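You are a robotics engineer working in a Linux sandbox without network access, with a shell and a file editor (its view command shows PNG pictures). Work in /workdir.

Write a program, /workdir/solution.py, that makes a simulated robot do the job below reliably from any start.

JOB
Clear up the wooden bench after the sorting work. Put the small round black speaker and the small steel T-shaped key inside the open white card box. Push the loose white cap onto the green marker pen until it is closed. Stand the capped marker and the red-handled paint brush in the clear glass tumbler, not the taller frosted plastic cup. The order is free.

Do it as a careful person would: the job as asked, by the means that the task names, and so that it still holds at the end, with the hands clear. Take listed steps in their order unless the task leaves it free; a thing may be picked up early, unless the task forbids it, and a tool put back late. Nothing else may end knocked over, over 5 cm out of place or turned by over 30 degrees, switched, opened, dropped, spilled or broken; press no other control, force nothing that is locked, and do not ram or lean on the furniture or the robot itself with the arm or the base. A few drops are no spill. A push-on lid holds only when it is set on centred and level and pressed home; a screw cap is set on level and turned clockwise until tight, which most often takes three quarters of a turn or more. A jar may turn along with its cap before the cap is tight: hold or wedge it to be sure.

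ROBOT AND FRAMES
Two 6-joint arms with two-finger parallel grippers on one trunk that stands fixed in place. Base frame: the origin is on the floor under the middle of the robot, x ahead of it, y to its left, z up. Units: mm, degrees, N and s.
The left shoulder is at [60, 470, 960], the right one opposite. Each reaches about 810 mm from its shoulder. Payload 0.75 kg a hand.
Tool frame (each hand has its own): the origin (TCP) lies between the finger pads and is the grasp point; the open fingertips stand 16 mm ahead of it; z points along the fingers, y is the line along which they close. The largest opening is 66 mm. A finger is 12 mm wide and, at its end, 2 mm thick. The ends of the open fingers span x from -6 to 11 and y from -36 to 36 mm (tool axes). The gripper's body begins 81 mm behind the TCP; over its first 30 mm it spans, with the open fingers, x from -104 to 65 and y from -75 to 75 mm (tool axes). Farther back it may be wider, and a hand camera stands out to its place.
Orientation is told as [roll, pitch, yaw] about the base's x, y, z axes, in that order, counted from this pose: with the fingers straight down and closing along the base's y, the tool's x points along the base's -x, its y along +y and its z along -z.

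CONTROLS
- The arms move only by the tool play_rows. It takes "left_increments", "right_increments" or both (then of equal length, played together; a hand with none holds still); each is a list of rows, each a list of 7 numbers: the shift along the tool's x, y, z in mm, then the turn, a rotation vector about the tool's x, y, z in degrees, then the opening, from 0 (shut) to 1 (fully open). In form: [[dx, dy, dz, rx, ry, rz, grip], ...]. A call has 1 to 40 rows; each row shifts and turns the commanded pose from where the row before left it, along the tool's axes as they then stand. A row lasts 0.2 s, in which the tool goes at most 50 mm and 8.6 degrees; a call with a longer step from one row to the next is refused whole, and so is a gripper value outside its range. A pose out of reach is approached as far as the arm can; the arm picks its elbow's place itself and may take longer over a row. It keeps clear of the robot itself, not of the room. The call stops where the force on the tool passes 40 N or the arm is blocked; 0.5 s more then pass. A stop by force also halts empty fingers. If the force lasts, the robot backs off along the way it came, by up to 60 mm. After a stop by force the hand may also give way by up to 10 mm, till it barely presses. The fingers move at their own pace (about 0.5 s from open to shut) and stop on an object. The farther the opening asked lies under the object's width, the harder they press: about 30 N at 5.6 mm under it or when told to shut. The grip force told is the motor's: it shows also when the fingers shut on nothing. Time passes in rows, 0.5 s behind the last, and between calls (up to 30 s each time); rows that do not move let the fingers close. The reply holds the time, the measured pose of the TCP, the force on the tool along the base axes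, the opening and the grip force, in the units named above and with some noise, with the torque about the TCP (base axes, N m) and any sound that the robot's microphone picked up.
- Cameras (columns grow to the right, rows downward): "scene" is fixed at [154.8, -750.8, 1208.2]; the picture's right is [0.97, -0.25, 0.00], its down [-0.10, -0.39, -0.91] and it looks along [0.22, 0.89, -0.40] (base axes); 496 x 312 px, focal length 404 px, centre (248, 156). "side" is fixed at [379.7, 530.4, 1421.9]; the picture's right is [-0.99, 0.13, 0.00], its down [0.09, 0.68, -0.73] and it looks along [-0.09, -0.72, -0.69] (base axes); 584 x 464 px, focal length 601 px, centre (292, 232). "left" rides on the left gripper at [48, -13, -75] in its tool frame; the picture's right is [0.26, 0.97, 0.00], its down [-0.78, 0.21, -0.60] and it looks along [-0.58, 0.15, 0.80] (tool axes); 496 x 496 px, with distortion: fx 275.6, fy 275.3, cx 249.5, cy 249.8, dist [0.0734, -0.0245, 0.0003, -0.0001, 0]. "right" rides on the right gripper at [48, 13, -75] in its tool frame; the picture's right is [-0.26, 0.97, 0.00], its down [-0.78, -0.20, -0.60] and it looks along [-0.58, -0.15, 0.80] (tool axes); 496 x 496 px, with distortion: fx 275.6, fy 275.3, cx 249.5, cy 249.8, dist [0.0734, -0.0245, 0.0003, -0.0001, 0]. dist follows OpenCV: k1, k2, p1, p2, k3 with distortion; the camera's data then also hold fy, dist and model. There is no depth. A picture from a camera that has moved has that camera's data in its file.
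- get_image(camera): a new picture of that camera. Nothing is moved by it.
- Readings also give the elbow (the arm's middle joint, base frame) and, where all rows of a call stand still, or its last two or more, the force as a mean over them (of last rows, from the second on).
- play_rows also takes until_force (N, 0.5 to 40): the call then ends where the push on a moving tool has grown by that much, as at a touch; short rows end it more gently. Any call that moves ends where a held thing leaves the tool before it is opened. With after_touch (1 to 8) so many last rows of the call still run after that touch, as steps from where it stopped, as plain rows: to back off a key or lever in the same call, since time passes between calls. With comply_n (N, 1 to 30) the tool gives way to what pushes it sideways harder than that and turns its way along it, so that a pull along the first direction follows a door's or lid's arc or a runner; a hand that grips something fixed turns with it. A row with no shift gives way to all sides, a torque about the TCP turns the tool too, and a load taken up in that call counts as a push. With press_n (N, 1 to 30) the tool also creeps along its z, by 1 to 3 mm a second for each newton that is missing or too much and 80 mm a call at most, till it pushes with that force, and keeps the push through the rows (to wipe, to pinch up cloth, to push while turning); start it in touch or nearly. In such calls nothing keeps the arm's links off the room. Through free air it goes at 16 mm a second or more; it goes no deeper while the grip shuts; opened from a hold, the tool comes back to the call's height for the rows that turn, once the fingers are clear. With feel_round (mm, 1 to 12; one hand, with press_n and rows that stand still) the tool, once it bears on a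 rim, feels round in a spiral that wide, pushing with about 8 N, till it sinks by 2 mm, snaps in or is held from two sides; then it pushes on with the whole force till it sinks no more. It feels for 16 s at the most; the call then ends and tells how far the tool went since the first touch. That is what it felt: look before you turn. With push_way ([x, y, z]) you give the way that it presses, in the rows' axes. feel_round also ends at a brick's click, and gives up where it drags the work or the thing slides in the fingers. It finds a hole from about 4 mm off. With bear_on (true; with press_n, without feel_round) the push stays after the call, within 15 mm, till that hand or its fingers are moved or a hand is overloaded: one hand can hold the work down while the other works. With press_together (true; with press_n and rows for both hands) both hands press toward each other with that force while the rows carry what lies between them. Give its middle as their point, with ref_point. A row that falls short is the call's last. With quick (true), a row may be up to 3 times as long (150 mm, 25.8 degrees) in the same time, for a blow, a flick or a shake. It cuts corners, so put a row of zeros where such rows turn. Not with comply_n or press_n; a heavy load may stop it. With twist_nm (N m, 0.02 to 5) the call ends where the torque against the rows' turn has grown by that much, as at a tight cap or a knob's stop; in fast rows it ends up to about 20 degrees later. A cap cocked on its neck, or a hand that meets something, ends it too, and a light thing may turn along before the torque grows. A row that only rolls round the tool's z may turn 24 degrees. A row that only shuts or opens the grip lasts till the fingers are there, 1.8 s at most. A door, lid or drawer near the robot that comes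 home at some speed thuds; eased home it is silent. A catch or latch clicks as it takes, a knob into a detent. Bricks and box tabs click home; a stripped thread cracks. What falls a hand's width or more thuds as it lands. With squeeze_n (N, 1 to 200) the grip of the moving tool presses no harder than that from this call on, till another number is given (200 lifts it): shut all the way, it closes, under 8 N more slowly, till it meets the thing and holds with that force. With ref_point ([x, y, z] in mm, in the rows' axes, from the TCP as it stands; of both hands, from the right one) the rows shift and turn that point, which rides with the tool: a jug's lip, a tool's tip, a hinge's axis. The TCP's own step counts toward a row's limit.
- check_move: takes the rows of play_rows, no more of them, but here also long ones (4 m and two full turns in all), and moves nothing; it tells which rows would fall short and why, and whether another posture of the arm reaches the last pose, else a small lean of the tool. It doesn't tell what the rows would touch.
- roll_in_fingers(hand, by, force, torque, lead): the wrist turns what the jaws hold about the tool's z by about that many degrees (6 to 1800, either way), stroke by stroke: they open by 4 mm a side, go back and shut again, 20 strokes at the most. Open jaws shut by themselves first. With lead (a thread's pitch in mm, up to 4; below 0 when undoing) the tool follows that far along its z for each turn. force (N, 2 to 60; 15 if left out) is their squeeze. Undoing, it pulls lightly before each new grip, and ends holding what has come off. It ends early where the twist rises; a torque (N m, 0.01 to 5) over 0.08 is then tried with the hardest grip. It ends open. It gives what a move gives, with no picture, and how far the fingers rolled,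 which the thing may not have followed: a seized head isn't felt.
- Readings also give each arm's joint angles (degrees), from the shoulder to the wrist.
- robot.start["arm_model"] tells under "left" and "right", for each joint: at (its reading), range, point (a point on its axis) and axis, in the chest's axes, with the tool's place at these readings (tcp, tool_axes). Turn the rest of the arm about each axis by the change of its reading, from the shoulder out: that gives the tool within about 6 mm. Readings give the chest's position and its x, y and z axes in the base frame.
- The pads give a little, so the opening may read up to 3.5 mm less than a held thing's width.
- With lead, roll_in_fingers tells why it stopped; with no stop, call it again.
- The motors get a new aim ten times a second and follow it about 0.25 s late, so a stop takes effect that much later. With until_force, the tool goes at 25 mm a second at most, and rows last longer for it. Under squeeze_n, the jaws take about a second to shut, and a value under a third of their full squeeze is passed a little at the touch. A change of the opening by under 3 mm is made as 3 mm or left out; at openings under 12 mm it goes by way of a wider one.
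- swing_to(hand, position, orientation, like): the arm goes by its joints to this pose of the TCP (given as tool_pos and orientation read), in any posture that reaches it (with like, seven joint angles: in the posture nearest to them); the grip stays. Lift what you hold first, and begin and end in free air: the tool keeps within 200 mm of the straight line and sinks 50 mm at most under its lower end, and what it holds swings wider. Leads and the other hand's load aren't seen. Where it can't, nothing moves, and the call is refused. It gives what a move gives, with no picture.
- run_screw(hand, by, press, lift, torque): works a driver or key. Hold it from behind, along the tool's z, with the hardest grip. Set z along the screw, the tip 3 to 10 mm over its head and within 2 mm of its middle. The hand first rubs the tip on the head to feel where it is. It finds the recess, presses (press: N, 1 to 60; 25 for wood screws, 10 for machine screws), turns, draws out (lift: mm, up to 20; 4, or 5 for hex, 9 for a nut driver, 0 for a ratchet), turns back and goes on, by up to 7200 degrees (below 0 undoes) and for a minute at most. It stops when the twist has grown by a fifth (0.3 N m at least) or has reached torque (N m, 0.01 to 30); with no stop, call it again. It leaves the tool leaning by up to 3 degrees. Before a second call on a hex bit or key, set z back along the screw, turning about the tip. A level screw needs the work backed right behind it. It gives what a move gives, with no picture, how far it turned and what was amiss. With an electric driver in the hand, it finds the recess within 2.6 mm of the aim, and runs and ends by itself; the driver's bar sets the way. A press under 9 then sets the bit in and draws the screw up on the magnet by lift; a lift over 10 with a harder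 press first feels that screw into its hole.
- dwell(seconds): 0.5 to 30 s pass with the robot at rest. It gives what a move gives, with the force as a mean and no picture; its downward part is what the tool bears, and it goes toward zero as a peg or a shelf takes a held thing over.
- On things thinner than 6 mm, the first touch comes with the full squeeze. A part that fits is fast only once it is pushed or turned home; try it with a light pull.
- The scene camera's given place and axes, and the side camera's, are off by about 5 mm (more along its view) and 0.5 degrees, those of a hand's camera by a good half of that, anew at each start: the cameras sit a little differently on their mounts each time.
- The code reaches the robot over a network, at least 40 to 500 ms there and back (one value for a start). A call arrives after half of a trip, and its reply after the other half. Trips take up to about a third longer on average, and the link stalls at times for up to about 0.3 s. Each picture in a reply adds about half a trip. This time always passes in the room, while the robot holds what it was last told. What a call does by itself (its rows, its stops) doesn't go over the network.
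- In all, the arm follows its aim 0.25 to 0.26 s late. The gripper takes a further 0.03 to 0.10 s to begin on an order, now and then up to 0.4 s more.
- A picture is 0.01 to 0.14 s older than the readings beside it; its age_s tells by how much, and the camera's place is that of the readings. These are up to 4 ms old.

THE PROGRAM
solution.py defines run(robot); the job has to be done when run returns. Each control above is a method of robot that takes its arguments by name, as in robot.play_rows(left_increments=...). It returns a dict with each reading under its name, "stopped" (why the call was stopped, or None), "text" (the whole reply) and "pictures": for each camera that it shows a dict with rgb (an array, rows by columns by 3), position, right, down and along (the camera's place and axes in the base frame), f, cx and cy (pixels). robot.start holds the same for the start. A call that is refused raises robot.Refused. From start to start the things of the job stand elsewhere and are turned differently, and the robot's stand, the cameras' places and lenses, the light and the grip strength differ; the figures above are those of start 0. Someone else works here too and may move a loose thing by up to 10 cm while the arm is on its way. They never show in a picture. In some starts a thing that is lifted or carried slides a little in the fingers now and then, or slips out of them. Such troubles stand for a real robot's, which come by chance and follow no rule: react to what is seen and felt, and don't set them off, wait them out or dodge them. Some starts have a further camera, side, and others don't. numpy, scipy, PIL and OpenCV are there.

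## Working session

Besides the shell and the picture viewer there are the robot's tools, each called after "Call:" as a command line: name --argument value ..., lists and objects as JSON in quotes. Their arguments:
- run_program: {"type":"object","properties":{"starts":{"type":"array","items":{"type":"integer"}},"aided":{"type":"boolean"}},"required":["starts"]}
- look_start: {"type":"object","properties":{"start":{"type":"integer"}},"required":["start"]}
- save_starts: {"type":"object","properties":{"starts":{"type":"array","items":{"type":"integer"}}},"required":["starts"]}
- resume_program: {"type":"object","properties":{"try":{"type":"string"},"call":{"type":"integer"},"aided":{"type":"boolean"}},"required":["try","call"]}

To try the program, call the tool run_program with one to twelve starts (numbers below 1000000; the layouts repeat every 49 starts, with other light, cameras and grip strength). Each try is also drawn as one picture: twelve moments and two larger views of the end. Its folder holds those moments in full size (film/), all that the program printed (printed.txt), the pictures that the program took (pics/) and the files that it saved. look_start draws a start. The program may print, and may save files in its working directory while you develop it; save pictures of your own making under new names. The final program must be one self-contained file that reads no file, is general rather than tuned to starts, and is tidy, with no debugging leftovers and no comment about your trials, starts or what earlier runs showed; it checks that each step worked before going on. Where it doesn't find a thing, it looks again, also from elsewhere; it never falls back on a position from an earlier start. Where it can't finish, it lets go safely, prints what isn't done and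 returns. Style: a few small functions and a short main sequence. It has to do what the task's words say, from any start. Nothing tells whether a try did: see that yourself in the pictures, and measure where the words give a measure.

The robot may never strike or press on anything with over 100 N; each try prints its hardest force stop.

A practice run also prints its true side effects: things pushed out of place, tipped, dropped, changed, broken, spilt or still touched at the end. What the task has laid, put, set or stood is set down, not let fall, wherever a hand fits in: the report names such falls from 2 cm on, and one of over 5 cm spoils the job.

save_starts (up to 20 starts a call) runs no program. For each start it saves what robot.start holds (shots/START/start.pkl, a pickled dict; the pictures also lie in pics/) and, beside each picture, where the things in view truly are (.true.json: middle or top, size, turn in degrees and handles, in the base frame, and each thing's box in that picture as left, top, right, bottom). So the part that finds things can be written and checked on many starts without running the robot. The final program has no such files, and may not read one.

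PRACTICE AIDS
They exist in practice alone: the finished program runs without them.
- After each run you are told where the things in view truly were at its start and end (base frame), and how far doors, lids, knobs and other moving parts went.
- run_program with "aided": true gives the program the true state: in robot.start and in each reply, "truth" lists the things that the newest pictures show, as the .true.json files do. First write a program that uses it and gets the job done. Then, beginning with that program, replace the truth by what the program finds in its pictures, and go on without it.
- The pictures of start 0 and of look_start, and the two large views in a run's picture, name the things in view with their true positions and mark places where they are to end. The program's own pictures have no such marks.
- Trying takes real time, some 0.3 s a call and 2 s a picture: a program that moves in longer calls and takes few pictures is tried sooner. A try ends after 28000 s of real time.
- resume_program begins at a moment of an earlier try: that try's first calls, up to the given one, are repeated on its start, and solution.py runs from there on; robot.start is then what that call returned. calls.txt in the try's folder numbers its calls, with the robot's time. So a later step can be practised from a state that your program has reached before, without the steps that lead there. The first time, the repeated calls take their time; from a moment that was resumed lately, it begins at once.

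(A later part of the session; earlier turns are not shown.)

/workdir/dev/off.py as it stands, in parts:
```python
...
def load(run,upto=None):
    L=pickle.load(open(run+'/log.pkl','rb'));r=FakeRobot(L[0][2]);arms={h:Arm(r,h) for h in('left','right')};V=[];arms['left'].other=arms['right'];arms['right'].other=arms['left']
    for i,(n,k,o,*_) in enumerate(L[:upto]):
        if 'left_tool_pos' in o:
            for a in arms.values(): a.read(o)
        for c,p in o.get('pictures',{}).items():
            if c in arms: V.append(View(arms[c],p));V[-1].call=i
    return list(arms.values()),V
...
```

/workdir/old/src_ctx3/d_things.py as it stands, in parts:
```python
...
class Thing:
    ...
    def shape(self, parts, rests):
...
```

```bash
cd /workdir && cat src/c_view.py src/d_things.py src/e_find.py
```

```text
# ---------------------------------------------------------------- pictures and self-calibration

TONE_AXES = np.float32([[1 / 3, 1 / 3, 1 / 3], [1, -1, 0], [0, -1, 1]]).T  # light, red, blue
CALIBRATION_SPREAD = np.array([1, 1, 1, 3, 3, 3, 3, 3, 3, 0.25, 0.25, 0.25, 2, 2, 2, 0.2, 0.2])


class View:
    """A hand camera's picture, placed by its arm's present calibration."""

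    def __init__(self, arm, picture):
        self.arm, self.read_q = arm, arm.read_q
        self.rgb = np.ascontiguousarray(picture["rgb"])
        self.tones = cv2.GaussianBlur(np.log(self.rgb + np.float32(12)) @ TONE_AXES, (0, 0), 0.7)
        axes = np.column_stack([picture["right"], picture["down"], picture["along"]])
        read = pose(picture["position"] - arm.shoulder, Rotation.from_matrix(axes).as_matrix())
        self.mount = inv(links(self.read_q)[2]) @ read
        self.focal = np.array([picture["f"], picture.get("fy", picture["f"])])
        self.centre = np.array([picture["cx"], picture["cy"]])
        self.dist = np.array(picture.get("dist", np.zeros(5)), float)
        self.place()
        own = fingers(arm.width + 1)
        own[:, 1] -= 0.06 * np.sign(own[:, 1]) * np.minimum(own[:, 2], 0)
        balls = np.vstack([moved(arm.tool, own), arm.other.as_obstacle()])
        self.balls = moved(inv(self.camera), balls)
        self.free = self.free_pixels(moved(inv(self.camera), np.vstack([balls, arm.load_balls(arm.q, 6)])))

    def camera_for(self, errors):
        tool = self.arm.base_for(errors) @ links(self.read_q + errors[:6])[2]
        return tool @ shift(errors[6:9]) @ self.mount @ turn(errors[9:12])

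    def place(self):
        self.camera = self.camera_for(self.arm.errors)
        self.eye = self.camera[:3, 3]

    def free_pixels(self, balls):
        """A mask of the pixels that show none of these balls."""
        size = self.rgb.shape[1::-1]
        grid = np.stack(np.meshgrid(*(np.arange(0.5, n, 2) for n in size)), -1)
        rays = unit(np.c_[self.undistort(grid), np.ones(grid.size // 2)])
        centres, radii = balls[:, :3], 1.15 * balls[:, 3:] + 1.5
        cones = centres / np.sqrt(np.maximum((centres ** 2).sum(1, keepdims=True) - radii ** 2, 1))
        clear = (np.float32(rays) @ np.float32(cones.T)).max(1) < 1
        return cv2.resize(clear.reshape(grid.shape[:2]).astype(np.uint8), size)

    def shows(self, points):
        """Whether each point is in the picture with nothing of the robot in front of it."""
        local = apply(inv(self.camera), points)
        centres, radii = self.balls[:, :3], self.balls[:, 3]
        along = unit(local) @ centres.T
        last = np.clip(along, 0, np.linalg.norm(local, axis=1, keepdims=True) - 3)
        hidden = ((centres ** 2).sum(1) - 2 * last * along + last ** 2 < radii ** 2).any(1)
        pixels = self.project(points)
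        return ~hidden & ((pixels > 3) & (pixels < np.subtract(self.rgb.shape[1::-1], 4))).all(1)

    def project(self, points):
        """Pixels of these points; far outside the picture for those out of view."""
        local = apply(inv(self.camera), points)
        flat = local[..., :2] / np.maximum(local[..., 2:], 1e-3)
        r2 = np.minimum((flat ** 2).sum(-1, keepdims=True), 2.5)
        pixels = flat * (1 + self.dist[0] * r2 + self.dist[1] * r2 ** 2) * self.focal + self.centre
        return np.clip(pixels, -2000, 2500)

    def sample(self, pixels):
        """The tones at these rows of pixels, and whether each is free."""
        pixels = pixels.astype(np.float32)
        return (cv2.remap(self.tones, pixels, None, cv2.INTER_LINEAR, borderMode=cv2.BORDER_REPLICATE),
                cv2.remap(self.free, pixels, None, cv2.INTER_NEAREST) > 0)

    def undistort(self, pixels):
        flat = (np.reshape(pixels, (-1, 1, 2)) - self.centre) / self.focal
        return cv2.undistortPoints(flat, np.eye(3), self.dist).reshape(-1, 2)


def features(view):
    grey = cv2.GaussianBlur(cv2.cvtColor(view.rgb, cv2.COLOR_RGB2GRAY), (0, 0), 0.7)
    mask = cv2.erode(view.free, np.ones((9, 9)))
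    sift = cv2.SIFT_create(1200, contrastThreshold=0.012, enable_precise_upscale=True)
    points, marks = sift.detectAndCompute(grey, mask)
    if len(points) < 10:
        return np.zeros((2, 2)), np.zeros((2, 128), np.float32)
    return view.undistort([p.pt for p in points]), np.sqrt(marks / marks.sum(1, keepdims=True))


def matches(first, second):
    """Index pairs of the features that two pictures share."""
    apart = 1 - first[1] @ second[1].T
    best, two = apart.argmin(1), np.partition(apart, 1, axis=1)
    mutual = apart.argmin(0)[best] == np.arange(len(best))
    found = np.nonzero(mutual & (two[:, 0] < 0.55 * two[:, 1]))[0]
    if len(found) >= 12:
        _, fits = cv2.findEssentialMat(first[0][found], second[0][best[found]], np.eye(3),
                                       cv2.RANSAC, 0.99, 0.005, 200)
        if fits is not None and fits.sum() >= 12:
            return np.column_stack([found, best[found]])[fits[:, 0] > 0]
    return np.zeros((0, 2), int)


def sightings(views):
    """For each sighting of a landmark in three or more views: view, landmark, image point."""
    found = [features(view) for view in views]
    first = np.cumsum([0] + [len(f[0]) for f in found])
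    pairs = np.vstack([matches(found[i], found[j]) + first[[i, j]]
                       for i, j in itertools.combinations(range(len(views)), 2)])
    graph = sparse.coo_matrix((np.ones(len(pairs)), pairs.T), shape=(first[-1],) * 2)
    mark = sparse.csgraph.connected_components(graph, directed=False)[1]
    seen_in = np.repeat(np.arange(len(views)), np.diff(first))
    distinct = np.bincount(np.unique(np.column_stack([mark, seen_in]), axis=0)[:, 0])
    keep = ((distinct >= 3) & (distinct == np.bincount(mark)))[mark]
    if keep.sum() < 200:
        raise Trouble("the hand cameras see too little to calibrate the arms")
    points = np.vstack([f[0] for f in found])
    return seen_in[keep], np.unique(mark[keep], return_inverse=True)[1], points[keep]


def summed(index, values):
    out = np.zeros((index.max() + 1,) + values.shape[1:])
    np.add.at(out, index, values)
    return out


def triangulate(cameras, mark, flat):
    rays = unit(np.einsum("nij,nj->ni", cameras[:, :3, :3], np.c_[flat, np.ones(len(flat))]))
    across = 1.001 * np.eye(3) - rays[:, :, None] * rays[:, None]
    aim = across @ (cameras[:, :3, 3] + 400 * rays)[..., None]
    return np.linalg.solve(summed(mark, across), summed(mark, aim))[..., 0]


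def camera_motion(view, arms):
    """How the camera shifts and turns (own axes; mm, rad) with each calibration value."""
    out = np.zeros((6, len(arms), len(CALIBRATION_SPREAD)))
    for k, step in enumerate(np.eye(len(CALIBRATION_SPREAD)) * 0.01):
        change = inv(view.camera) @ view.camera_for(view.arm.errors + step)
        spin = (change - change.T)[[2, 0, 1], [1, 2, 0]] / 2
        out[:, arms.index(view.arm), k] = np.r_[change[:3, 3], spin] / 0.01
    return out.reshape(6, -1)


def adjust(arms, views, seen_in, mark, flat, places, tolerance):
    """One robust Gauss-Newton step on the arms' errors and the landmarks; gives the misfits."""
    cameras = np.array([view.camera for view in views])[seen_in]
    local = np.einsum("nji,nj->ni", cameras[:, :3, :3], places[mark] - cameras[:, :3, 3])
    depth, focal = np.maximum(local[:, 2:], 30), views[0].focal[0]
    miss = (local[:, :2] / depth - flat) * focal
    size = np.where(local[:, 2] > 60, np.linalg.norm(miss, axis=1), 1e3)
    weight = (1 / np.hypot(tolerance, size))[:, None, None]
    by_local = np.concatenate([np.tile(np.eye(2), (len(flat), 1, 1)),
                               -(local[:, :2] / depth)[..., None]], 2) * (focal / depth)[..., None]
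    by_local, miss = by_local * weight, miss[..., None] * weight
    by_place = by_local @ cameras[:, :3, :3].transpose(0, 2, 1)
    by_error = np.concatenate([-by_local, np.cross(by_local, local[:, None])], 2)
    by_error = by_error @ np.array([camera_motion(view, arms) for view in views])[seen_in]
    own = np.linalg.inv(summed(mark, by_place.transpose(0, 2, 1) @ by_place) + np.eye(3) / 150 ** 2)
    shared = summed(mark, by_place.transpose(0, 2, 1) @ by_error)
    pull = summed(mark, by_place.transpose(0, 2, 1) @ miss)
    errors = np.concatenate([arm.errors for arm in arms])
    prior = np.tile(4 / CALIBRATION_SPREAD ** 2, len(arms))
    by_error, tied = by_error.reshape(-1, len(errors)), (own @ shared).reshape(-1, len(errors))
    normal = by_error.T @ by_error + np.diag(prior) - tied.T @ shared.reshape(tied.shape)
    step = -np.linalg.solve(normal, by_error.T @ miss.ravel() + prior * errors - tied.T @ pull.ravel())
    places -= (own @ (pull + (shared @ step)[..., None]))[..., 0]
    for arm, value in zip(arms, (errors + step).reshape(len(arms), -1)):
        arm.set_errors(value)
    for view in views:
        view.place()
    return size


def calibrate(arms, views):
    """Finds the joints' zero errors and the cameras' seats; gives the well-seen landmarks."""
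    seen_in, mark, flat = sightings(views)
    for tolerances in ([30, 30, 15, 8, 4], [4, 2, 2, 1, 1, 0.7, 0.7, 0.7]):
        places = triangulate(np.array([view.camera for view in views])[seen_in], mark, flat)
        for tolerance in tolerances:
            misfit = adjust(arms, views, seen_in, mark, flat, places, tolerance)
    if np.median(misfit) > 1.2:
        raise Trouble("the arms' calibration does not fit the pictures")
    rays = unit(places[mark] - np.array([view.eye for view in views])[seen_in])
    count = np.bincount(mark)
    parallax = 1 - np.linalg.norm(summed(mark, rays), axis=1) / count
    return places[(summed(mark, misfit) / count < 1) & (parallax > 0.004)]


# ---------------------------------------------------------------- the things' shapes

UPSIDE_DOWN, LYING = turn(X, 180), turn(X, 90)
ROUND = np.array([turn(Z, angle)[:2, 0] for angle in range(0, 360, 18)])
SQUARE = np.array([[1, 1], [-1, 1], [-1, -1], [1, -1]])
BEVELLED = np.array([[1, 0.5], [0.8, 1], [-0.8, 1], [-1, 0.5], [-1, -0.5], [-0.8, -1], [0.8, -1], [1, -0.5]])


class Part:
    """A cone or wedge along z between two half sizes; ink says how its outline shows."""

    def __init__(self, ink, low, high, size, top_size=None, ring=ROUND):
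        self.ink = ink
        self.rings = np.array([np.c_[ring * half, np.full(len(ring), z)]
                               for z, half in ((low, size), (high, top_size or size))])
        self.corners = self.rings.reshape(-1, 3)

    def skin(self):
        """Points about 3 mm apart on the side walls."""
        def fill(a, b):
            return np.linspace(a, b, int(np.linalg.norm(a - b, axis=-1).max() / 3) + 2)
        return fill(*fill(self.rings, np.roll(self.rings, 1, 1)).swapaxes(0, 1)).reshape(-1, 3)


class Thing:
    """A thing's shape and where it is: pose on the bench, or hold in the frame of a hand."""

    def __init__(self, name, parts, rests, turns=360):
        self.name, self.parts, self.turns = name, parts, turns
        self.pose = self.hold = self.last_pose = self.taken_from = None
        self.points = np.vstack([part.skin() for part in parts])
        self.half = np.ptp(self.points, axis=0) / 2
        self.centre = self.points.min(0) + self.half
        self.cells = np.rint(self.half / 2).astype(int) + 16
        empty = np.ones(2 * self.cells + 1, bool)
        empty[self.cell_of(self.points - self.centre)] = False
        self.distances = 2 * ndimage.distance_transform_edt(empty)
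        self.samples = np.vstack([self.points[::len(self.points) // 60 + 1], *(part.corners for part in parts)])
        rests = [rest @ shift(-self.centre) for rest in rests]
        self.rests = [shift(0, 0, -apply(rest, self.points)[:, 2].min()) @ rest for rest in rests]

    @property
    def middle(self):
        return apply(self.pose, self.centre)

    def foot(self, at):
        """The middle of the thing's lowest part in this pose, at the height of its lowest point."""
        points = apply(at, self.points)
        lowest = points[:, 2].min()
        return np.r_[points[points[:, 2] < lowest + 16, :2].mean(0), lowest]

    def cell_of(self, offsets):
        return tuple((np.minimum(np.maximum(offsets / 2, -self.cells), self.cells) + self.cells + 0.5).astype(int).T)

    def distance(self, points):
        """How far each point is from the surface, by a table of 2 mm cells around it."""
        offsets = (points - self.pose[:3, 3]) @ self.pose[:3, :3] - self.centre
        beyond = np.maximum(np.abs(offsets) - self.half, 0)
        return np.maximum(self.distances[self.cell_of(offsets)], np.sqrt(np.einsum("ij,ij->i", beyond, beyond)))

    def width(self, along):
        return 2 * self.points[np.abs(self.points[:, 2] - along) < 2, 0].max()


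class Vessel(Thing):
    """A thing that takes others in, with the height of its floor.

    inner: a square one's half length and half width, a round one's radius at the floor and the rim.
    """

    def __init__(self, name, parts, turns, floor, inner):
        super().__init__(name, parts, [UPRIGHT], turns)
        self.floor, self.rim, self.inner = floor, self.points[:, 2].max(), np.array(inner)

    def room_left(self, points):
        """The least distance of these points, in the vessel's frame, from its walls; below 0 outside."""
        if self.turns:
            return (self.inner - np.abs(points[:, :2])).min()
        return (np.interp(points[:, 2], [self.floor, self.rim], self.inner) - np.hypot(*points.T[:2])).min()

    def takes(self, thing, at):
        """Whether the thing, in this pose, has its foot in the vessel."""
        return self.room_left(thing.foot(inv(self.pose) @ at)[None]) > -2

    def holds(self, thing):
        return self.pose is not None and thing.pose is not None and self.takes(thing, thing.pose)


def make_things():
    barrel = [Part("green", -53.5, -41.5, 8.5), Part("pale", -41.5, 16, 8.5), Part("green", 16, 30.5, 8.5)]
    stations = [(-84, 1.6), (-74, 6.5), (-60, 9.1), (-44, 9.4), (-18, 6.8), (-3, 8.5), (9, 14.6), (14.6, 14.6)]
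    handle = [Part("red", low, high, (a, 4), (b, 4), SQUARE) for (low, a), (high, b) in zip(stations, stations[1:])]
    return [
        Thing("marker", barrel + [Part("pale", 33.5, 47.5, 5.4, 3.8), Part("green", 47.5, 54.5, 1.8, 0.9)], [LYING]),
        Thing("brush", handle + [Part("pale", 14.6, 47.4, (15.7, 6.5), ring=BEVELLED),
                                 Part("dark", 47.4, 84, (15.7, 5.5), (18.5, 5), BEVELLED)], [LYING]),
        Vessel("box", [Part("pale", 0, 58.4, (56.3, 36.5), ring=SQUARE),
                       Part("light line", 58.3, 58.3, (55.8, 35.6), ring=SQUARE)], 180, 2, (55, 35)),
        Vessel("tumbler", [Part(None, 0, 92, 29, 37), Part("dark line", 92, 92, 39)], 0, 15, (27, 37)),
        Thing("cup", [Part("pale", 0, 126, 41, 29), Part(None, 126, 126.1, 29, 1)], [UPRIGHT], 0),
        Thing("speaker", [Part(None, 0, 8, 10.5), Part("dark", 8, 13, 11, 19.5), Part("dark", 13, 15, 20)],
              [UPRIGHT, UPSIDE_DOWN, turn(X, 57), turn(X, -57)], 180),
        Thing("cap", [Part("pale", 0, 36, 8.5), Part("hole", 0, 0, 5.5)], [UPRIGHT, LYING]),
        Thing("key", [Part("steel", -30.5, -6.5, 1.7), Part("steel", -6.5, 24, 2.6, ring=SQUARE),
                      Part("dark", 24, 30, (12.4, 2.7), ring=SQUARE)], [LYING]),
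        Thing("capped marker", barrel + [Part("pale", 33.5, 69.5, 8.5)], [LYING, UPRIGHT])]


# ---------------------------------------------------------------- fitting a shape to pictures

def edge_strength(ink, tones):
    """How much the rows of tones, from inside to outside, look like this ink's edge at each place."""
    inner, outer = np.roll(tones, 3, 1), np.roll(tones, -3, 1)
    if ink.endswith("line"):
        ridge = (tones - (np.roll(inner, 2, 1) + np.roll(outer, -2, 1)) / 2)[..., 0]
        strength = ridge * (2.5 if ink == "light line" else -2.5)
    elif ink == "pale":
        strength = np.linalg.norm((inner - outer) * [1, 2.5, 2.5], axis=-1) - 0.08
    else:
        strength = (inner - outer) @ {"dark": -X, "hole": -X, "steel": [-1.5, -2, 2], "red": Y, "green": -Y}[ink]
    return np.maximum(strength / (np.abs(strength) + 0.25), -0.1)


def outline(thing, at, view):
    """For each part: its ink, points on its visible outline and their normals in the picture."""
    hulls = []
    for part in thing.parts:
        if part.ink:
            corners = apply(at, part.corners)
            pixels = view.project(corners)
            order = cv2.convexHull(pixels.astype(np.float32), returnPoints=False)[:, 0]
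            sides = np.roll(pixels[order], -1, 0) - pixels[order]
            depth = np.linalg.norm(corners.mean(0) - view.eye)
            hulls.append((part.ink, corners[order], pixels[order], sides, depth))
    for ink, corners, pixels, sides, depth in hulls:
        run = np.r_[0, np.cumsum(np.linalg.norm(sides, axis=1))]
        steps = np.interp(np.arange(1, run[-1], max(3, run[-1] / 70)), run, np.arange(len(run)))
        side, share = steps.astype(int), steps[:, None] % 1
        points = corners[side] * (1 - share) + np.roll(corners, -1, 0)[side] * share
        normals = unit(sides[side, ::-1] * [1, -1])
        outside = view.project(points) + 0.7 * normals
        shown = np.ones(len(points), bool)
        for its_ink, _, its_pixels, its_sides, its_depth in hulls:
            if its_pixels is not pixels and "line" not in ink + its_ink and (its_ink == ink or its_depth < depth):
                shown &= ((outside[:, None] - its_pixels) * its_sides[:, ::-1] * [1, -1]).sum(-1).max(1) > 0
        if shown.any():
            yield ink, points[shown], normals[shown]


def edge_evidence(thing, at, views, frame, reach):
    """For each outline point: the edge's strength along its normal, and its run with a change of pose."""
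    rows, runs, inks, total = [], [], [], 1
    offsets = np.arange(-reach - 3, reach + 3.1, 0.5)
    for view in views:
        for ink, points, normals in outline(thing, at, view):
            pixels = view.project(points)
            tones = view.sample(pixels[:, None] + offsets[:, None] * normals[:, None])[0]
            seen = view.shows(points)
            slope = np.stack([((view.project(points + 0.1 * way) - pixels) * normals).sum(1) * 10
                              for way in frame[:3, :3].T], 1)
            gleaming = ink == "steel" and view.arm.load is thing
            rows.append(edge_strength("pale" if gleaming else ink, tones)[seen, 6:-6])
            runs.append(np.c_[slope, np.radians(np.cross(apply(inv(frame), points), slope))][seen])
            inks += [ink] * seen.sum()
            total += len(seen)
    return rows, runs, np.array(inks), len(inks) / total


def fit(thing, guess, views, frame, spread):
    """Shifts and turns the guess, along frame's axes by about spread, onto the edges in the views.

    Gives the pose, and the share of its outline that lies on an edge, for the worst shown ink.
    """
    for scale in (1, 0.3, 0.1):
        reach = int(np.clip(30 * scale, 3, 30))
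        rows, runs, inks, seen = edge_evidence(thing, guess, views, frame, reach)
        if len(inks) < 12 or seen < 0.15:
            return guess, 0.0
        rows, runs, best = np.vstack(rows), np.vstack(runs), np.zeros(6)
        for step in np.outer([1, 0.5, 0.25, 0.1], spread) * scale:
            blur = np.sqrt(np.mean((runs * step) ** 2) * 6) / 2
            smooth = ndimage.gaussian_filter1d(rows, blur + 0.01, axis=1, mode="constant")
            trials = np.vstack([best, best + step * RANDOM.normal(size=(400, 6))])
            places = np.clip(np.rint(2 * (trials @ runs.T + reach)), 0, 4 * reach).astype(int)
            found = smooth[np.arange(len(rows)), places]
            choice = np.argmax(found.mean(1) - 0.003 * ((trials / np.add(spread, 1e-6)) ** 2).sum(1))
            best = trials[choice]
        guess = frame @ shift(best[:3]) @ turn(best[3:]) @ inv(frame) @ guess
    peaks = (rows > 0.22) & (rows >= 0.92 * ndimage.maximum_filter1d(rows, 7, axis=1))
    slack = max(1, round(np.median(np.linalg.norm(runs[:, :3], axis=1))))
    support = ndimage.maximum_filter1d(peaks, 2 * slack + 1, axis=1)[np.arange(len(rows)), places[choice]]
    return guess, min(support[inks == ink].mean() for ink in set(inks) if np.mean(inks == ink) > 0.12)


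def best_fit(fits):
    """Of pairs of a pose and its worth, the worthiest."""
    return max(fits, key=lambda found: found[1])


def fit_on_bench(thing, guess, views, spread, tipping=0):
    middle = apply(guess, thing.centre)
    return fit(thing, guess, views, shift(middle), [spread, spread, tipping, tipping, tipping, 1.5 * spread])


# ---------------------------------------------------------------- searching the bench

CELL = 2
GRID = np.stack(np.meshgrid(np.arange(-80.0, 440, CELL), np.arange(-500.0, 500, CELL), [0.0],
                            indexing="ij"), -1)[:, :, 0]


class Chart:
    """What some views show of the bench, as seen from straight above."""

    def __init__(self, views, wall):
        self.views, self.wall, self.levels = views, wall, {}

    def tones(self, height):
        """The views' median tones, less the wood's, in a level plane; nan where none sees it."""
        if height not in self.levels:
            layers = [np.full(GRID.shape, np.nan, np.float32)]
            for view in self.views:
                tones, free = view.sample(view.project(GRID + height * Z))
                free &= np.linalg.norm(GRID - view.eye, axis=-1) < 2 * view.eye[2]
                wood = free & (GRID[..., 0] > 0) & (GRID[..., 0] < self.wall)
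                if wood.sum() > 500:
                    layers.append(np.where(free[..., None], tones - np.median(tones[wood], 0), np.nan))
            middle = np.isfinite(layers).sum(0, keepdims=True) // 2
            self.levels[height] = np.take_along_axis(np.sort(layers, 0), middle, 0)[0]
        return self.levels[height]

    def ink(self, ink, height):
        """How much, from 0 to 1, each cell shows this ink on something of that height."""
        if ink.endswith("line") or ink == "steel":
            light = np.nan_to_num(self.tones(height if height > 20 else 5)[..., 0])
            thin = cv2.MORPH_TOPHAT if ink == "light line" else cv2.MORPH_BLACKHAT
            return np.clip(4 * cv2.morphologyEx(light, thin, np.ones((5, 5))), 0, 1)
        amounts = []
        for level in (5, min(height, 58) if height > 20 else 5):
            light, red, blue = np.moveaxis(np.nan_to_num(self.tones(level)), -1, 0)
            amounts.append({"dark": (-light - 0.1) / 0.55, "red": red / 0.7, "green": -red / 0.7,
                            "pale": np.minimum((blue - red) / 0.18, 1.5 + 2 * light)}[ink])
        return np.clip(np.minimum(*amounts), 0, 1)

    def wood(self):
        light, red, blue = np.moveaxis(self.tones(5), -1, 0)
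        return (red > -0.09) & (red < 0.25) & (blue > -0.09) & (blue < 0.1) & (light > -0.9)

    def clutter(self, things):
        """The cells that show neither wood nor one of these things, as a search tree."""
        cells = GRID[ndimage.binary_opening(~self.wood(), np.ones((3, 3))) & (GRID[..., 0] > 20)]
        for thing in things:
            cells = cells[thing.distance(cells) > 20]
        return cKDTree(cells[:, :2])

    def edges(self):
        """The turn of the wood's strip, and the places of its front and back edge."""
        cells = GRID[self.wood() & (np.abs(GRID[..., 1]) < 350)]
        found = []
        for angle in np.arange(-12, 12, 0.25):
            counts, places = np.histogram(cells @ turn(Z, angle)[:3, 0], np.arange(-121, 480, CELL))
            rise = np.convolve(counts, [1] * 5 + [-1] * 5, "same")
            front = np.argmax(rise * (places[:-1] < 30))
            back = np.argmin(rise * (places[:-1] > self.wall - 40))
            found.append((rise[front] - rise[back], angle, places[front], places[back]))
        return max(found)[1:]

    def candidates(self, thing, rest, count=6):
        """The poses in this rest at which the chart looks most like the thing."""
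        height = round(apply(rest, thing.points)[:, 2].max())
        maps = {part.ink: self.ink(part.ink, height) for part in thing.parts if part.ink not in (None, "hole")}
        spins = [turn(Z, angle) @ rest for angle in range(0, max(thing.turns, 1), 10)]
        scores = np.array([[cv2.filter2D(shown, -1, stencil(thing, at, ink)) for ink, shown in maps.items()]
                           for at in spins])
        scores = (scores.mean(1) + scores.min(1)) / 2
        on_bench = (GRID[..., 0] > -8) & (GRID[..., 0] < self.wall - 5) & (np.abs(GRID[..., 1]) < 440)
        best = np.where(on_bench, scores.max(0), 0)
        for _ in range(count):
            cell = np.unravel_index(best.argmax(), best.shape)
            if best[cell] > 0.1:
                yield shift(GRID[cell]) @ spins[scores[:, cell[0], cell[1]].argmax()], best[cell]
            best[np.linalg.norm(GRID - GRID[cell], axis=-1) < 25] = 0


def stencil(thing, at, ink):
    """A filter that answers with 1 to the top view of this ink's parts and to nothing around them."""
    half = int(np.abs(apply(at, thing.points)[:, :2]).max() / CELL) + 5
    inside = np.zeros((2 * half + 1,) * 2, np.uint8)
    for part in thing.parts:
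        if part.ink == ink:
            hull = cv2.convexHull((16 * (apply(at, part.corners)[:, 1::-1] / CELL + half)).astype(np.int32))
            if ink.endswith("line"):
                cv2.polylines(inside, [hull], True, 255, 1, cv2.LINE_AA, 4)
            else:
                cv2.fillConvexPoly(inside, hull, 255, cv2.LINE_8, 4)
    around = cv2.dilate(inside, np.ones((9, 9))) - cv2.dilate(inside, np.ones((3, 3)))
    return inside / inside.sum() - 1.5 * around / around.sum()


def best_views(views, thing, at):
    """The few views that show this pose fully and from nearest."""
    points = apply(at, thing.samples)
    worth = [view.shows(points).mean() ** 3 / np.linalg.norm(view.eye - points[0])
             for view in views]
    return [views[k] for k in np.argsort(worth)[-5:]]
```

```bash
cd /workdir && cat src/f_room.py src/z_main.py; cat dev/t_in3.py dev/t_in7.py dev/off.py
```

```text
# ---------------------------------------------------------------- the room and ways through it

CLUTTER_HEIGHT = 30


class Room:
    """The arms, the bench and the things on it.

    The bench's frame has z up from its top and x from its front edge toward the wall.
    """

    def __init__(self, robot):
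        self.robot = robot
        self.arms = [Arm(robot, "left"), Arm(robot, "right")]
        self.arms[0].other, self.arms[1].other = self.arms[::-1]
        self.wall = 480.0
        self.survey, self.clutter = [], None
        self.things = make_things()
        self.lean_zone = Thing("lean zone", [Part(None, 0, 185, 29, 100), Part(None, 185, 185.1, 100, 1)], [UPRIGHT])

    def __getitem__(self, name):
        return next(thing for thing in self.things if thing.name == name)

    def change_frame(self, frame):
        for arm in self.arms:
            arm.stand = inv(frame) @ arm.stand
            arm.set_errors(arm.errors)
        for view in self.survey:
            view.place()

    def picture(self, arm):
        picture = self.robot.get_image(camera=arm.name)["pictures"][arm.name]
        return View(arm, picture)

    def clearance(self, arm, q, opening=None, touching=()):
        """The least distance from the arm and its load to what it is not meant to touch."""
        balls = arm.balls(q, max(arm.width, arm.opening) if opening is None else opening)
        balls, other = np.vstack([arm.load_balls(q), balls]), arm.other
        centres, radii = balls[:, :3], balls[:, 3]
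        low = -len(PALM_BALLS) - 7 if "bench" in touching else 0
        robot = (moved(arm.stand, TRUNK_BALLS) if "other arm" in touching
                 else np.vstack([other.as_obstacle(), other.load_balls(other.q)]))
        return min((self.wall - centres[:, 0] - radii).min(), (centres[:, 2] - radii)[low:].min() - CLUTTER_HEIGHT,
                   between(balls, robot), between(balls[:-7], arm.upper_balls(q)),
                   *((thing.distance(centres) - radii).min() for thing in self.standing(touching)))

    def route(self, arm, goal):
        """Joint angles to pass through on a free way to the goal; it is tight only near its ends."""
        ends = (arm.tool, self.clearance(arm, arm.q) - 4), (arm.tool_at(goal), max(self.clearance(arm, goal), 0) - 4)

        def spare(q):
            tool = arm.tool_at(q)
            return self.clearance(arm, q) - min(20, *(least + 0.15 * sum(gap(tool, end)) for end, least in ends))

        def free(a, b):
            steps = np.linspace(a, b, int(np.abs((b - a) * [2, 2, 2, 1, 1, 1]).max() / 4) + 2)
            return all(spare(q) > 0 for q in RANDOM.permutation(steps))

        if free(arm.q, goal):
            return [goal]
        trees = [[arm.q]], [[goal]]
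        for spread in np.resize(np.geomspace(3, 40, 100), 600):
            via = arm.q + RANDOM.uniform() * (goal - arm.q) + RANDOM.normal(0, spread, 6)
            via = np.clip(via - [0, spread / 2, 0, 0, 0, 0], JOINT_LOW, JOINT_HIGH)
            if via[2] < WELL_BENT or spare(via) < 8:
                continue
            ways = [min(tree, key=lambda way: np.linalg.norm(way[-1] - via)) for tree in trees]
            joined = [free(way[-1], via) for way in ways]
            if all(joined):
                return ways[0][1:] + [via] + ways[1][::-1]
            for tree, way in itertools.compress(zip(trees, ways), joined):
                tree.append(way + [via])
        raise Trouble(f"the {arm.name} arm finds no free way")

    def travel(self, arm, goal):
        """Takes the arm to these joint angles by a free way."""
        if goal is None:
            raise Trouble(f"a pose is out of the {arm.name} arm's reach")
        stops = [arm.q] + self.route(arm, goal)
        stopped = arm.follow([q for a, b in zip(stops, stops[1:]) for q in arm.arc(a, b)])
        if stopped or gap(arm.tool, arm.tool_at(goal))[0] > 30:
            raise Trouble(f"the {arm.name} arm was stopped on its way: {stopped}")

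    def rise(self, arm):
        """Lifts the hand by a little, slanting away from what stands near and keeping the elbow bent."""
        def room_on_way(goal):
            return np.mean([-np.inf if q is None else min(self.clearance(arm, q, touching=["bench"]), 20)
                            + min(q[2], WELL_BENT) for q in arm.line(arm.tool, goal, 12)])

        across = (20, 0) if arm.tool[0, 3] < 60 else (0, 20, -20)
        arm.glide(max((shift(x, y, 55) @ arm.tool for x in across for y in (0, -20, 20)), key=room_on_way), 12)

    def park(self, arm):
        """Takes the arm out of the way to its own side; a load stays over the bench."""
        side = np.sign(arm.shoulder[1])
        goal = arm.solve(arm.stand @ shift(290, side * 380, 1060) @ FINGERS_DOWN)
        if arm.load:
            goal = nearest(arm, self.viewpoints(arm, [110, side * 230, 0], 110, (0, 25)) or [goal])
        if np.abs(goal - arm.q).max() > 5:
            self.travel(arm, goal)

    def in_sight(self, arm, q, target):
        """Whether the hand's camera has a free line to the target in this posture."""
        line = np.linspace(apply(arm.tool_at(q), CAMERA_PLACE), target, 25)[:-1]
        robot = arm.other.as_obstacle()
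        apart = [thing for thing in self.standing() if np.hypot(*(thing.middle - target)[:2]) > 60]
        return ((cdist(line, robot[:, :3]) > robot[:, 3] + 10).all()
                and all(thing.distance(line).min() > 15 for thing in apart))

    def viewpoints(self, arm, target, reach, slant):
        """Free postures in which the fingers point at the target from about that far away."""
        postures = []
        for farther in np.linspace(0, 300, 600):
            aim = shift(target) @ lean(RANDOM.uniform(*slant) + farther / 15) @ turn(Z, RANDOM.uniform(0, 360))
            q = arm.solve(aim @ FINGERS_DOWN @ shift(0, 0, -reach - max(farther - 60, 0)))
            if (q is not None and q[2] > WELL_BENT and (np.abs(q[[3, 5]]) < 125).all()
                    and self.clearance(arm, q) > 30 and self.in_sight(arm, q, target)):
                postures.append(q)
            if len(postures) == 30:
                break
        return postures

    def holder(self, thing):
        return next((arm for arm in self.arms if arm.load is thing), None)

    def relocate(self, thing, at):
        """Gives the thing a new pose; what it holds has gone along."""
        for each in self.standing([thing]):
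            if isinstance(thing, Vessel) and thing.holds(each):
                each.pose = at @ inv(thing.pose) @ each.pose
        thing.pose = at

    def standing(self, but=()):
        """The things that are known to be on the bench."""
        return [thing for thing in (*self.things, self.lean_zone) if thing.pose is not None and thing not in but]


def by_reach(room, *things):
    return sorted(room.arms, key=lambda arm: sum(np.linalg.norm(arm.base[:3, 3] - thing.middle) for thing in things))


def nearest(arm, postures):
    return postures[cdist(postures, [arm.q]).argmin()]


def survey_view(room, arm, target, reach):
    """Takes a picture of the target from a posture unlike the earlier ones."""
    earlier = [view.read_q for view in room.survey if view.arm is arm] or [arm.q]
    postures = room.viewpoints(arm, target, reach, (5, 30))
    if postures:
        novelty = cdist(postures, earlier).min(1) - 0.25 * cdist(postures, [arm.q])[:, 0]
        room.travel(arm, postures[novelty.argmax()])
        room.survey.append(room.picture(arm))


def bench_frame(marks):
    """The bench's frame and its depth, from the landmarks that lie in its top."""
    heights = marks[np.abs(marks[:, 2] + 40) < 140, 2]
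    level = heights[np.argmax((np.abs(heights[:, None] - heights) < 4).sum(1))]
    ones, plane = np.c_[marks[:, :2], np.ones(len(marks))], np.array([0, 0, level])
    for tolerance in (8, 5, 3, 2, 2):
        top = np.abs(ones @ plane - marks[:, 2]) < tolerance
        plane = np.linalg.lstsq(ones[top], marks[top, 2], rcond=None)[0]
    level = shift(0, 0, plane[2]) @ turn(np.degrees([plane[1], -plane[0], 0]))
    flat = apply(inv(level), marks[top])
    flat = flat[cKDTree(flat).query(flat, 4)[0][:, -1] < 45]
    frames = [turn(Z, angle) for angle in np.arange(-85, 85, 0.25)]
    spans = np.array([np.percentile(flat @ frame[:3, 0], [0.2, 99.8]) for frame in frames])
    best = np.argmin(spans[:, 1] - spans[:, 0])
    return level @ frames[best] @ shift(spans[best, 0] * X), np.ptp(spans[best])


def measure_bench(room):
    frame, room.wall = bench_frame(calibrate(room.arms, room.survey))
    room.change_frame(frame)
    angle, front, back = Chart(room.survey, room.wall).edges()
    room.change_frame(turn(Z, angle) @ shift(front * X))
    room.wall = back - front


def park_both(room):
    for arm in room.arms:
        room.park(arm)


def survey(room):
    """Looks over the bench, and from the pictures calibrates the arms and measures the bench."""
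    park_both(room)
    for arm, side in zip(room.arms, (1, -1)):
        for along in (200, 120, 40, 0, 80, 160):
            survey_view(room, arm, [450, side * along, 0], 330)
        room.park(arm)
    measure_bench(room)
    for arm, side in zip(room.arms, (1, -1)):
        for along in (300, 220, 140, 60, -20, -100, 20, 180):
            survey_view(room, arm, [room.wall * RANDOM.uniform(0.25, 0.6), side * along, 0], 230)
        room.park(arm)
    measure_bench(room)


# ---------------------------------------------------------------- the job

ATTEMPTS = 9


def plan_errand(room, thing, vessel):
    """The hand and grip with which the thing is most easily brought into the vessel."""
    plans = []
    for arm, headings in itertools.product(by_reach(room, thing, vessel), [(181, 360), (0, 180)]):
        with contextlib.suppress(Trouble):
            values, cost = plan_grip(room, arm, thing, headings)
            arm.load, thing.hold = thing, inv(grip_pose(thing, *values)) @ thing.pose
            plans.append((cost + plan_put(room, arm, vessel)[1], arm, values))
        arm.load = None
        if plans and plans[-1][0] < 15:
            break
    if not plans:
        raise Trouble(f"no hand can bring the {thing.name} to the {vessel.name}", thing)
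    return min(plans, key=lambda plan: plan[0])[1:]


def stow(room, thing, vessel):
    locate(room, vessel)
    locate(room, thing, vessel)
    if vessel.holds(thing):
        return
    if not room.holder(thing):
        arm, values = plan_errand(room, thing, vessel)
        pick(room, arm, thing, values)
    put(room, room.holder(thing), vessel)
    locate(room, thing, vessel)
    if not vessel.holds(thing):
        raise Trouble(f"the {thing.name} has not stayed in the {vessel.name}")


def fetch_marker(room, arm, marker):
    """Gets the marker into this hand, by way of the other one if it lies out of reach."""
    if not room.holder(marker):
        try:
            taker, values = arm, plan_grip(room, arm, marker)[0]
        except Trouble:
            if arm.other.load:
                raise
            taker, values = arm.other, plan_grip(room, arm.other, marker, offset=HANDS_APART)[0]
        pick(room, taker, marker, values)
    if not arm.load:
        hand_over(room, arm.other, arm)


def cap_marker(room, marker, cap, capped):
    """Pushes the cap on between the hands, or on the bench if it is too tight for their grip."""
    locate(room, room["tumbler"])
    cap_arm, marker_arm = by_reach(room, room["tumbler"])
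    if capped.pose is None and not room.holder(capped):
        locate(room, marker)
        locate(room, cap)
        fetch_marker(room, marker_arm, marker)
        if not cap_arm.load:
            pick(room, cap_arm, cap, plan_grip(room, cap_arm, cap)[0])
        if put_cap_on(room, marker_arm, cap_arm):
            return
    if cap_arm.load:
        stand_on_tail(room, cap_arm)
    press_from_above(room, cap_arm, capped)


def recover(room, cramped, give_up):
    """Draws low hands up into free air, makes room, and sets down what keeps failing in this grip."""
    for arm in room.arms:
        arm.failures += 1
        with contextlib.suppress(Trouble):
            if room.clearance(arm, arm.q) < 0:
                room.rise(arm)
    for arm in by_reach(room, cramped) if cramped and not give_up else ():
        with contextlib.suppress(Trouble):
            if cramped.pose is not None and not arm.load:
                push_clear(room, arm, cramped)
                break
    for arm in room.arms * 2:
        with contextlib.suppress(Trouble):
            if arm.load and (give_up or arm.failures >= 3):
                lay_down(room, arm)


def persist(room, step, *names):
    """Tries a step several times; tells whether it worked."""
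    for attempt in range(ATTEMPTS):
        try:
            step(room, *(room[name] for name in names))
            return True
        except Trouble as trouble:
            note("TROUBLE", trouble)
            print("Trouble:", trouble)
            recover(room, trouble.cramped, give_up=attempt == ATTEMPTS - 1)
    return False


def take_stock(room):
    survey(room)
    chart = Chart(room.survey, room.wall)
    for thing in room.things:
        if thing.name != "capped marker":
            identify(room, thing, chart)
    room.clutter = chart.clutter(room.standing())
    save_state(room)


def run(robot):
    room = Room(robot)
    ready = persist(room, take_stock)
    done = {"key in the box": ready and persist(room, stow, "key", "box"),
            "speaker in the box": ready and persist(room, stow, "speaker", "box"),
            "cap on the marker": (capped := ready and persist(room, cap_marker, "marker", "cap", "capped marker")),
            "marker in the tumbler": capped and persist(room, stow, "capped marker", "tumbler"),
            "brush in the tumbler": ready and persist(room, stow, "brush", "tumbler")}
    persist(room, park_both)
    for part in done:
        if not done[part]:
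            print("Not done:", part)
import sys
A=sys.argv[1:];sys.argv=sys.argv[:1];exec(open('dev/t_in2.py').read())
name=A[0];res={(r[0],r[1]):r for r in pickle.load(open('/tmp/res_%s%s.pkl'%(name,os.environ.get('TAG','')),'rb'))}
for k in('pos','neg'):
    for ink in sorted({i for r in res.values() for i in r[4]}):
        print(k,ink,'p30',np.sort([r[4].get(ink,(0,0))[1] for r in res.values() if r[1]==k]))
pick=sorted([r for r in res.values() if r[1]=='pos'],key=lambda r:r[3])[:int(A[1])]+sorted([r for r in res.values() if r[1]=='neg'],key=lambda r:-r[3])[:int(A[2])]
ims=[]
for r in pick:
    for run,kind,th,ve,views in cases(name,['/tmp/ins/%s.pkl'%r[0]]):
        if kind!=r[1]: continue
        for v in views[-1:] if ve.name=='box' else views[:2]:
            try: im=cv2.resize(draw(v,[(th,r[2],(0,255,0))],70 if ve.name=='box' else None,2.5,1),(330,330))
            except ValueError: continue
            cv2.putText(im,'%s %s %.2f'%(run,kind,r[3]),(3,15),0,.5,(0,0,255),2);ims.append(im)
sheet('v/p.png',ims,4)
import sys
A=sys.argv[1:];sys.argv=sys.argv[:1];exec(open('dev/t_in2.py').read())
def floor(box,view,cell=1):
    height, eye = box.floor + 7, apply(inv(box.pose), view.eye)
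    cells = np.stack(np.meshgrid(*(np.arange(-half-4, half + 5, cell) for half in box.inner), [height],indexing="ij"), -1)[:, :, 0]
    tones, free = view.sample(view.project(apply(box.pose, cells)))
    at_rim = cells + (eye - cells) * (box.rim - height) / (eye[2] - height)
    seen = free & (np.abs(at_rim[..., :2]) < box.inner - 2).all(-1)
    return tones[...,0],seen
C={n:[(k,r,*floor(ve,v[-1])) for r,k,th,ve,v in cases(n)] for n in('key','speaker')}
pickle.dump(C,open('/tmp/floors.pkl','wb'))
ims=[]
for k,r,l,s in C['speaker']:
    if k=='pos': ims.append(cv2.resize((np.clip(np.exp(l)-12,0,255)*(.5+.5*s)).astype('u1'),None,fx=1.7,fy=1.7)[...,None].repeat(3,2))
sheet('v/p.png',ims,10)
import re,sys,pickle,time,glob;sys.path.insert(0,"/workdir")
exec(''.join(open(f).read() for f in sorted(glob.glob('src/*.py'))))
np.set_printoptions(linewidth=200,suppress=True,precision=2)
class FakeRobot:
    def __init__(s,start): s.start=start
def load(run,upto=None):
    L=pickle.load(open(run+'/log.pkl','rb'));r=FakeRobot(L[0][2]);arms={h:Arm(r,h) for h in('left','right')};V=[];arms['left'].other=arms['right'];arms['right'].other=arms['left']
    for i,(n,k,o,*_) in enumerate(L[:upto]):
        if 'left_tool_pos' in o:
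            for a in arms.values(): a.read(o)
        for c,p in o.get('pictures',{}).items():
            if c in arms: V.append(View(arms[c],p));V[-1].call=i
    return list(arms.values()),V
def ortho(v,F,w,h,k,gam=1,step=10):
    u,t=np.meshgrid(np.arange(w[0],w[1],1/k),np.arange(h[0],h[1],1/k))
    px=v.project(apply(F,np.stack([u,t,0*u],-1))).astype('f4')
    im=cv2.remap(v.rgb,px[...,0],px[...,1],cv2.INTER_CUBIC)[:,:,::-1];im=(255*(im/255)**gam).astype('u1').copy();o=im.copy()
    for x in range(-300,300,step):
        cv2.line(o,(int((x-w[0])*k),0),(int((x-w[0])*k),2000),(0,255,255) if x%50==0 else (255,255,0),1)
        cv2.line(o,(0,int((x-h[0])*k)),(2000,int((x-h[0])*k)),(0,255,255) if x%50==0 else (255,255,0),1)
    im=cv2.addWeighted(im,.75,o,.25,0)
    for x in range(-300,300,2*step):
        cv2.putText(im,str(x),(int((x-w[0])*k),10),0,.35,(0,0,255),1);cv2.putText(im,str(x),(0,int((x-h[0])*k)),0,.35,(0,0,255),1)
    return im
def sheet(name,ims,n,S=None):
    if S: ims=[cv2.resize(i,None,fx=S/max(i.shape[:2]),fy=S/max(i.shape[:2]),interpolation=cv2.INTER_AREA) for i in ims]
    h=max(i.shape[0] for i in ims);w=max(i.shape[1] for i in ims)
    ims=[np.pad(i,((0,h-i.shape[0]),(0,w-i.shape[1]),(0,0))) for i in ims]
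    while len(ims)%n: ims.append(ims[0]*0)
    cv2.imwrite(name,np.vstack([np.hstack(ims[i:i+n]) for i in range(0,len(ims),n)]))
import os
def getroom(run,upto=None,fresh=False):
    arms,V=load(run,upto);room=Room(arms[0].robot);room.arms=arms;room.survey=V[2:]
    f=run+'/cal.pkl'
    if os.path.exists(f) and not fresh:
        st,er,room.wall=pickle.load(open(f,'rb'))
        for a,e in zip(arms,er): a.stand=st;a.set_errors(e)
        for v in V: v.place()
    else:
        measure_bench(room);pickle.dump((arms[0].stand,[a.errors for a in arms],room.wall),open(f,'wb'))
    return room
def draw(v,items,box=None,k=2.5,gam=.7):
    im=cv2.resize((255*(v.rgb[:,:,::-1]/255)**gam).astype('u1'),None,fx=k,fy=k,interpolation=cv2.INTER_CUBIC);P=[]
    for th,at,c in items:
        for ink,p,n in outline(th,at,v):
            px=v.project(p);P.append(px)
            for x,s in zip(px,v.shows(p)): cv2.circle(im,tuple(np.rint((x+.5)*k-.5).astype(int)),1,c if s else (255,0,0),-1)
    P=np.clip(np.vstack(P),0,495);c=(P.min(0)+P.max(0))/2;h=box or max(np.ptp(P,axis=0).max()/2+15,40)
    c=np.clip(c,h,496-h) if h<248 else np.array([248,248]);a=(np.maximum(c-h,0)*k).astype(int);b=((c+h)*k).astype(int)
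    return im[a[1]:b[1],a[0]:b[0]]
```

```bash
cd /workdir && export OMP_NUM_THREADS=1 && cat > dev/t_in8.py <<'EOF'
import pickle,numpy as np,cv2
np.set_printoptions(linewidth=200,suppress=True,precision=2)
C=pickle.load(open('/tmp/floors.pkl','rb'))
def sheet(name,ims,n):
    h=max(i.shape[0] for i in ims);w=max(i.shape[1] for i in ims)
    ims=[np.pad(i,((0,h-i.shape[0]),(0,w-i.shape[1]),(0,0))) for i in ims]
    while len(ims)%n: ims.append(ims[0]*0)
    cv2.imwrite(name,np.vstack([np.hstack(ims[i:i+n]) for i in range(0,len(ims),n)]))
for D in (9,13,17):
  for pc in (50,80):
    R=dict(pos=[],neg=[])
    for k,r,l,s in C['speaker']+[c for c in C['key'] if c[0]=='neg']:
        ref=np.percentile(l[s],pc)
        d=np.where(s,ref-l,0).astype('f4')
        R[k].append(cv2.erode(d,cv2.getStructuringElement(cv2.MORPH_ELLIPSE,(D,D))).max())
    print(D,pc,'pos',np.sort(R['pos'])[:10],'neg',np.sort(R['neg'])[-10:])
ims=[]
for kind in('pos','neg'):
  for k,r,l,s in C['speaker']:
    if k==kind: ims.append(cv2.resize((np.clip(np.exp(l)-12,0,255)*(.5+.5*s)).astype('u1'),None,fx=1.2,fy=1.2)[...,None].repeat(3,2))
sheet('v/p.png',ims,16)
EOF
python3 dev/t_in8.py
```

```text
9 50 pos [0.46 0.47 0.51 0.53 0.53 0.53 0.59 0.6  0.63 0.64] neg [0.81 0.83 0.84 0.84 0.88 0.89 0.93 0.95 1.   1.14]
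9 80 pos [0.73 0.76 0.82 0.82 0.83 0.84 0.85 0.87 0.89 0.9 ] neg [0.98 1.01 1.06 1.07 1.08 1.09 1.1  1.11 1.14 1.27]
13 50 pos [0.32 0.42 0.42 0.42 0.43 0.5  0.5  0.55 0.57 0.58] neg [0.7  0.7  0.71 0.71 0.72 0.73 0.76 0.8  0.8  0.81]
13 80 pos [0.64 0.66 0.71 0.76 0.79 0.79 0.8  0.81 0.81 0.83] neg [0.84 0.86 0.88 0.9  0.91 0.91 0.92 0.96 0.96 1.  ]
17 50 pos [0.24 0.26 0.27 0.37 0.38 0.39 0.4  0.41 0.46 0.47] neg [0.56 0.56 0.57 0.58 0.58 0.63 0.64 0.66 0.66 0.67]
17 80 pos [0.42 0.51 0.6  0.62 0.63 0.67 0.72 0.74 0.74 0.74] neg [0.71 0.73 0.75 0.75 0.76 0.79 0.8  0.82 0.87 0.87]
```

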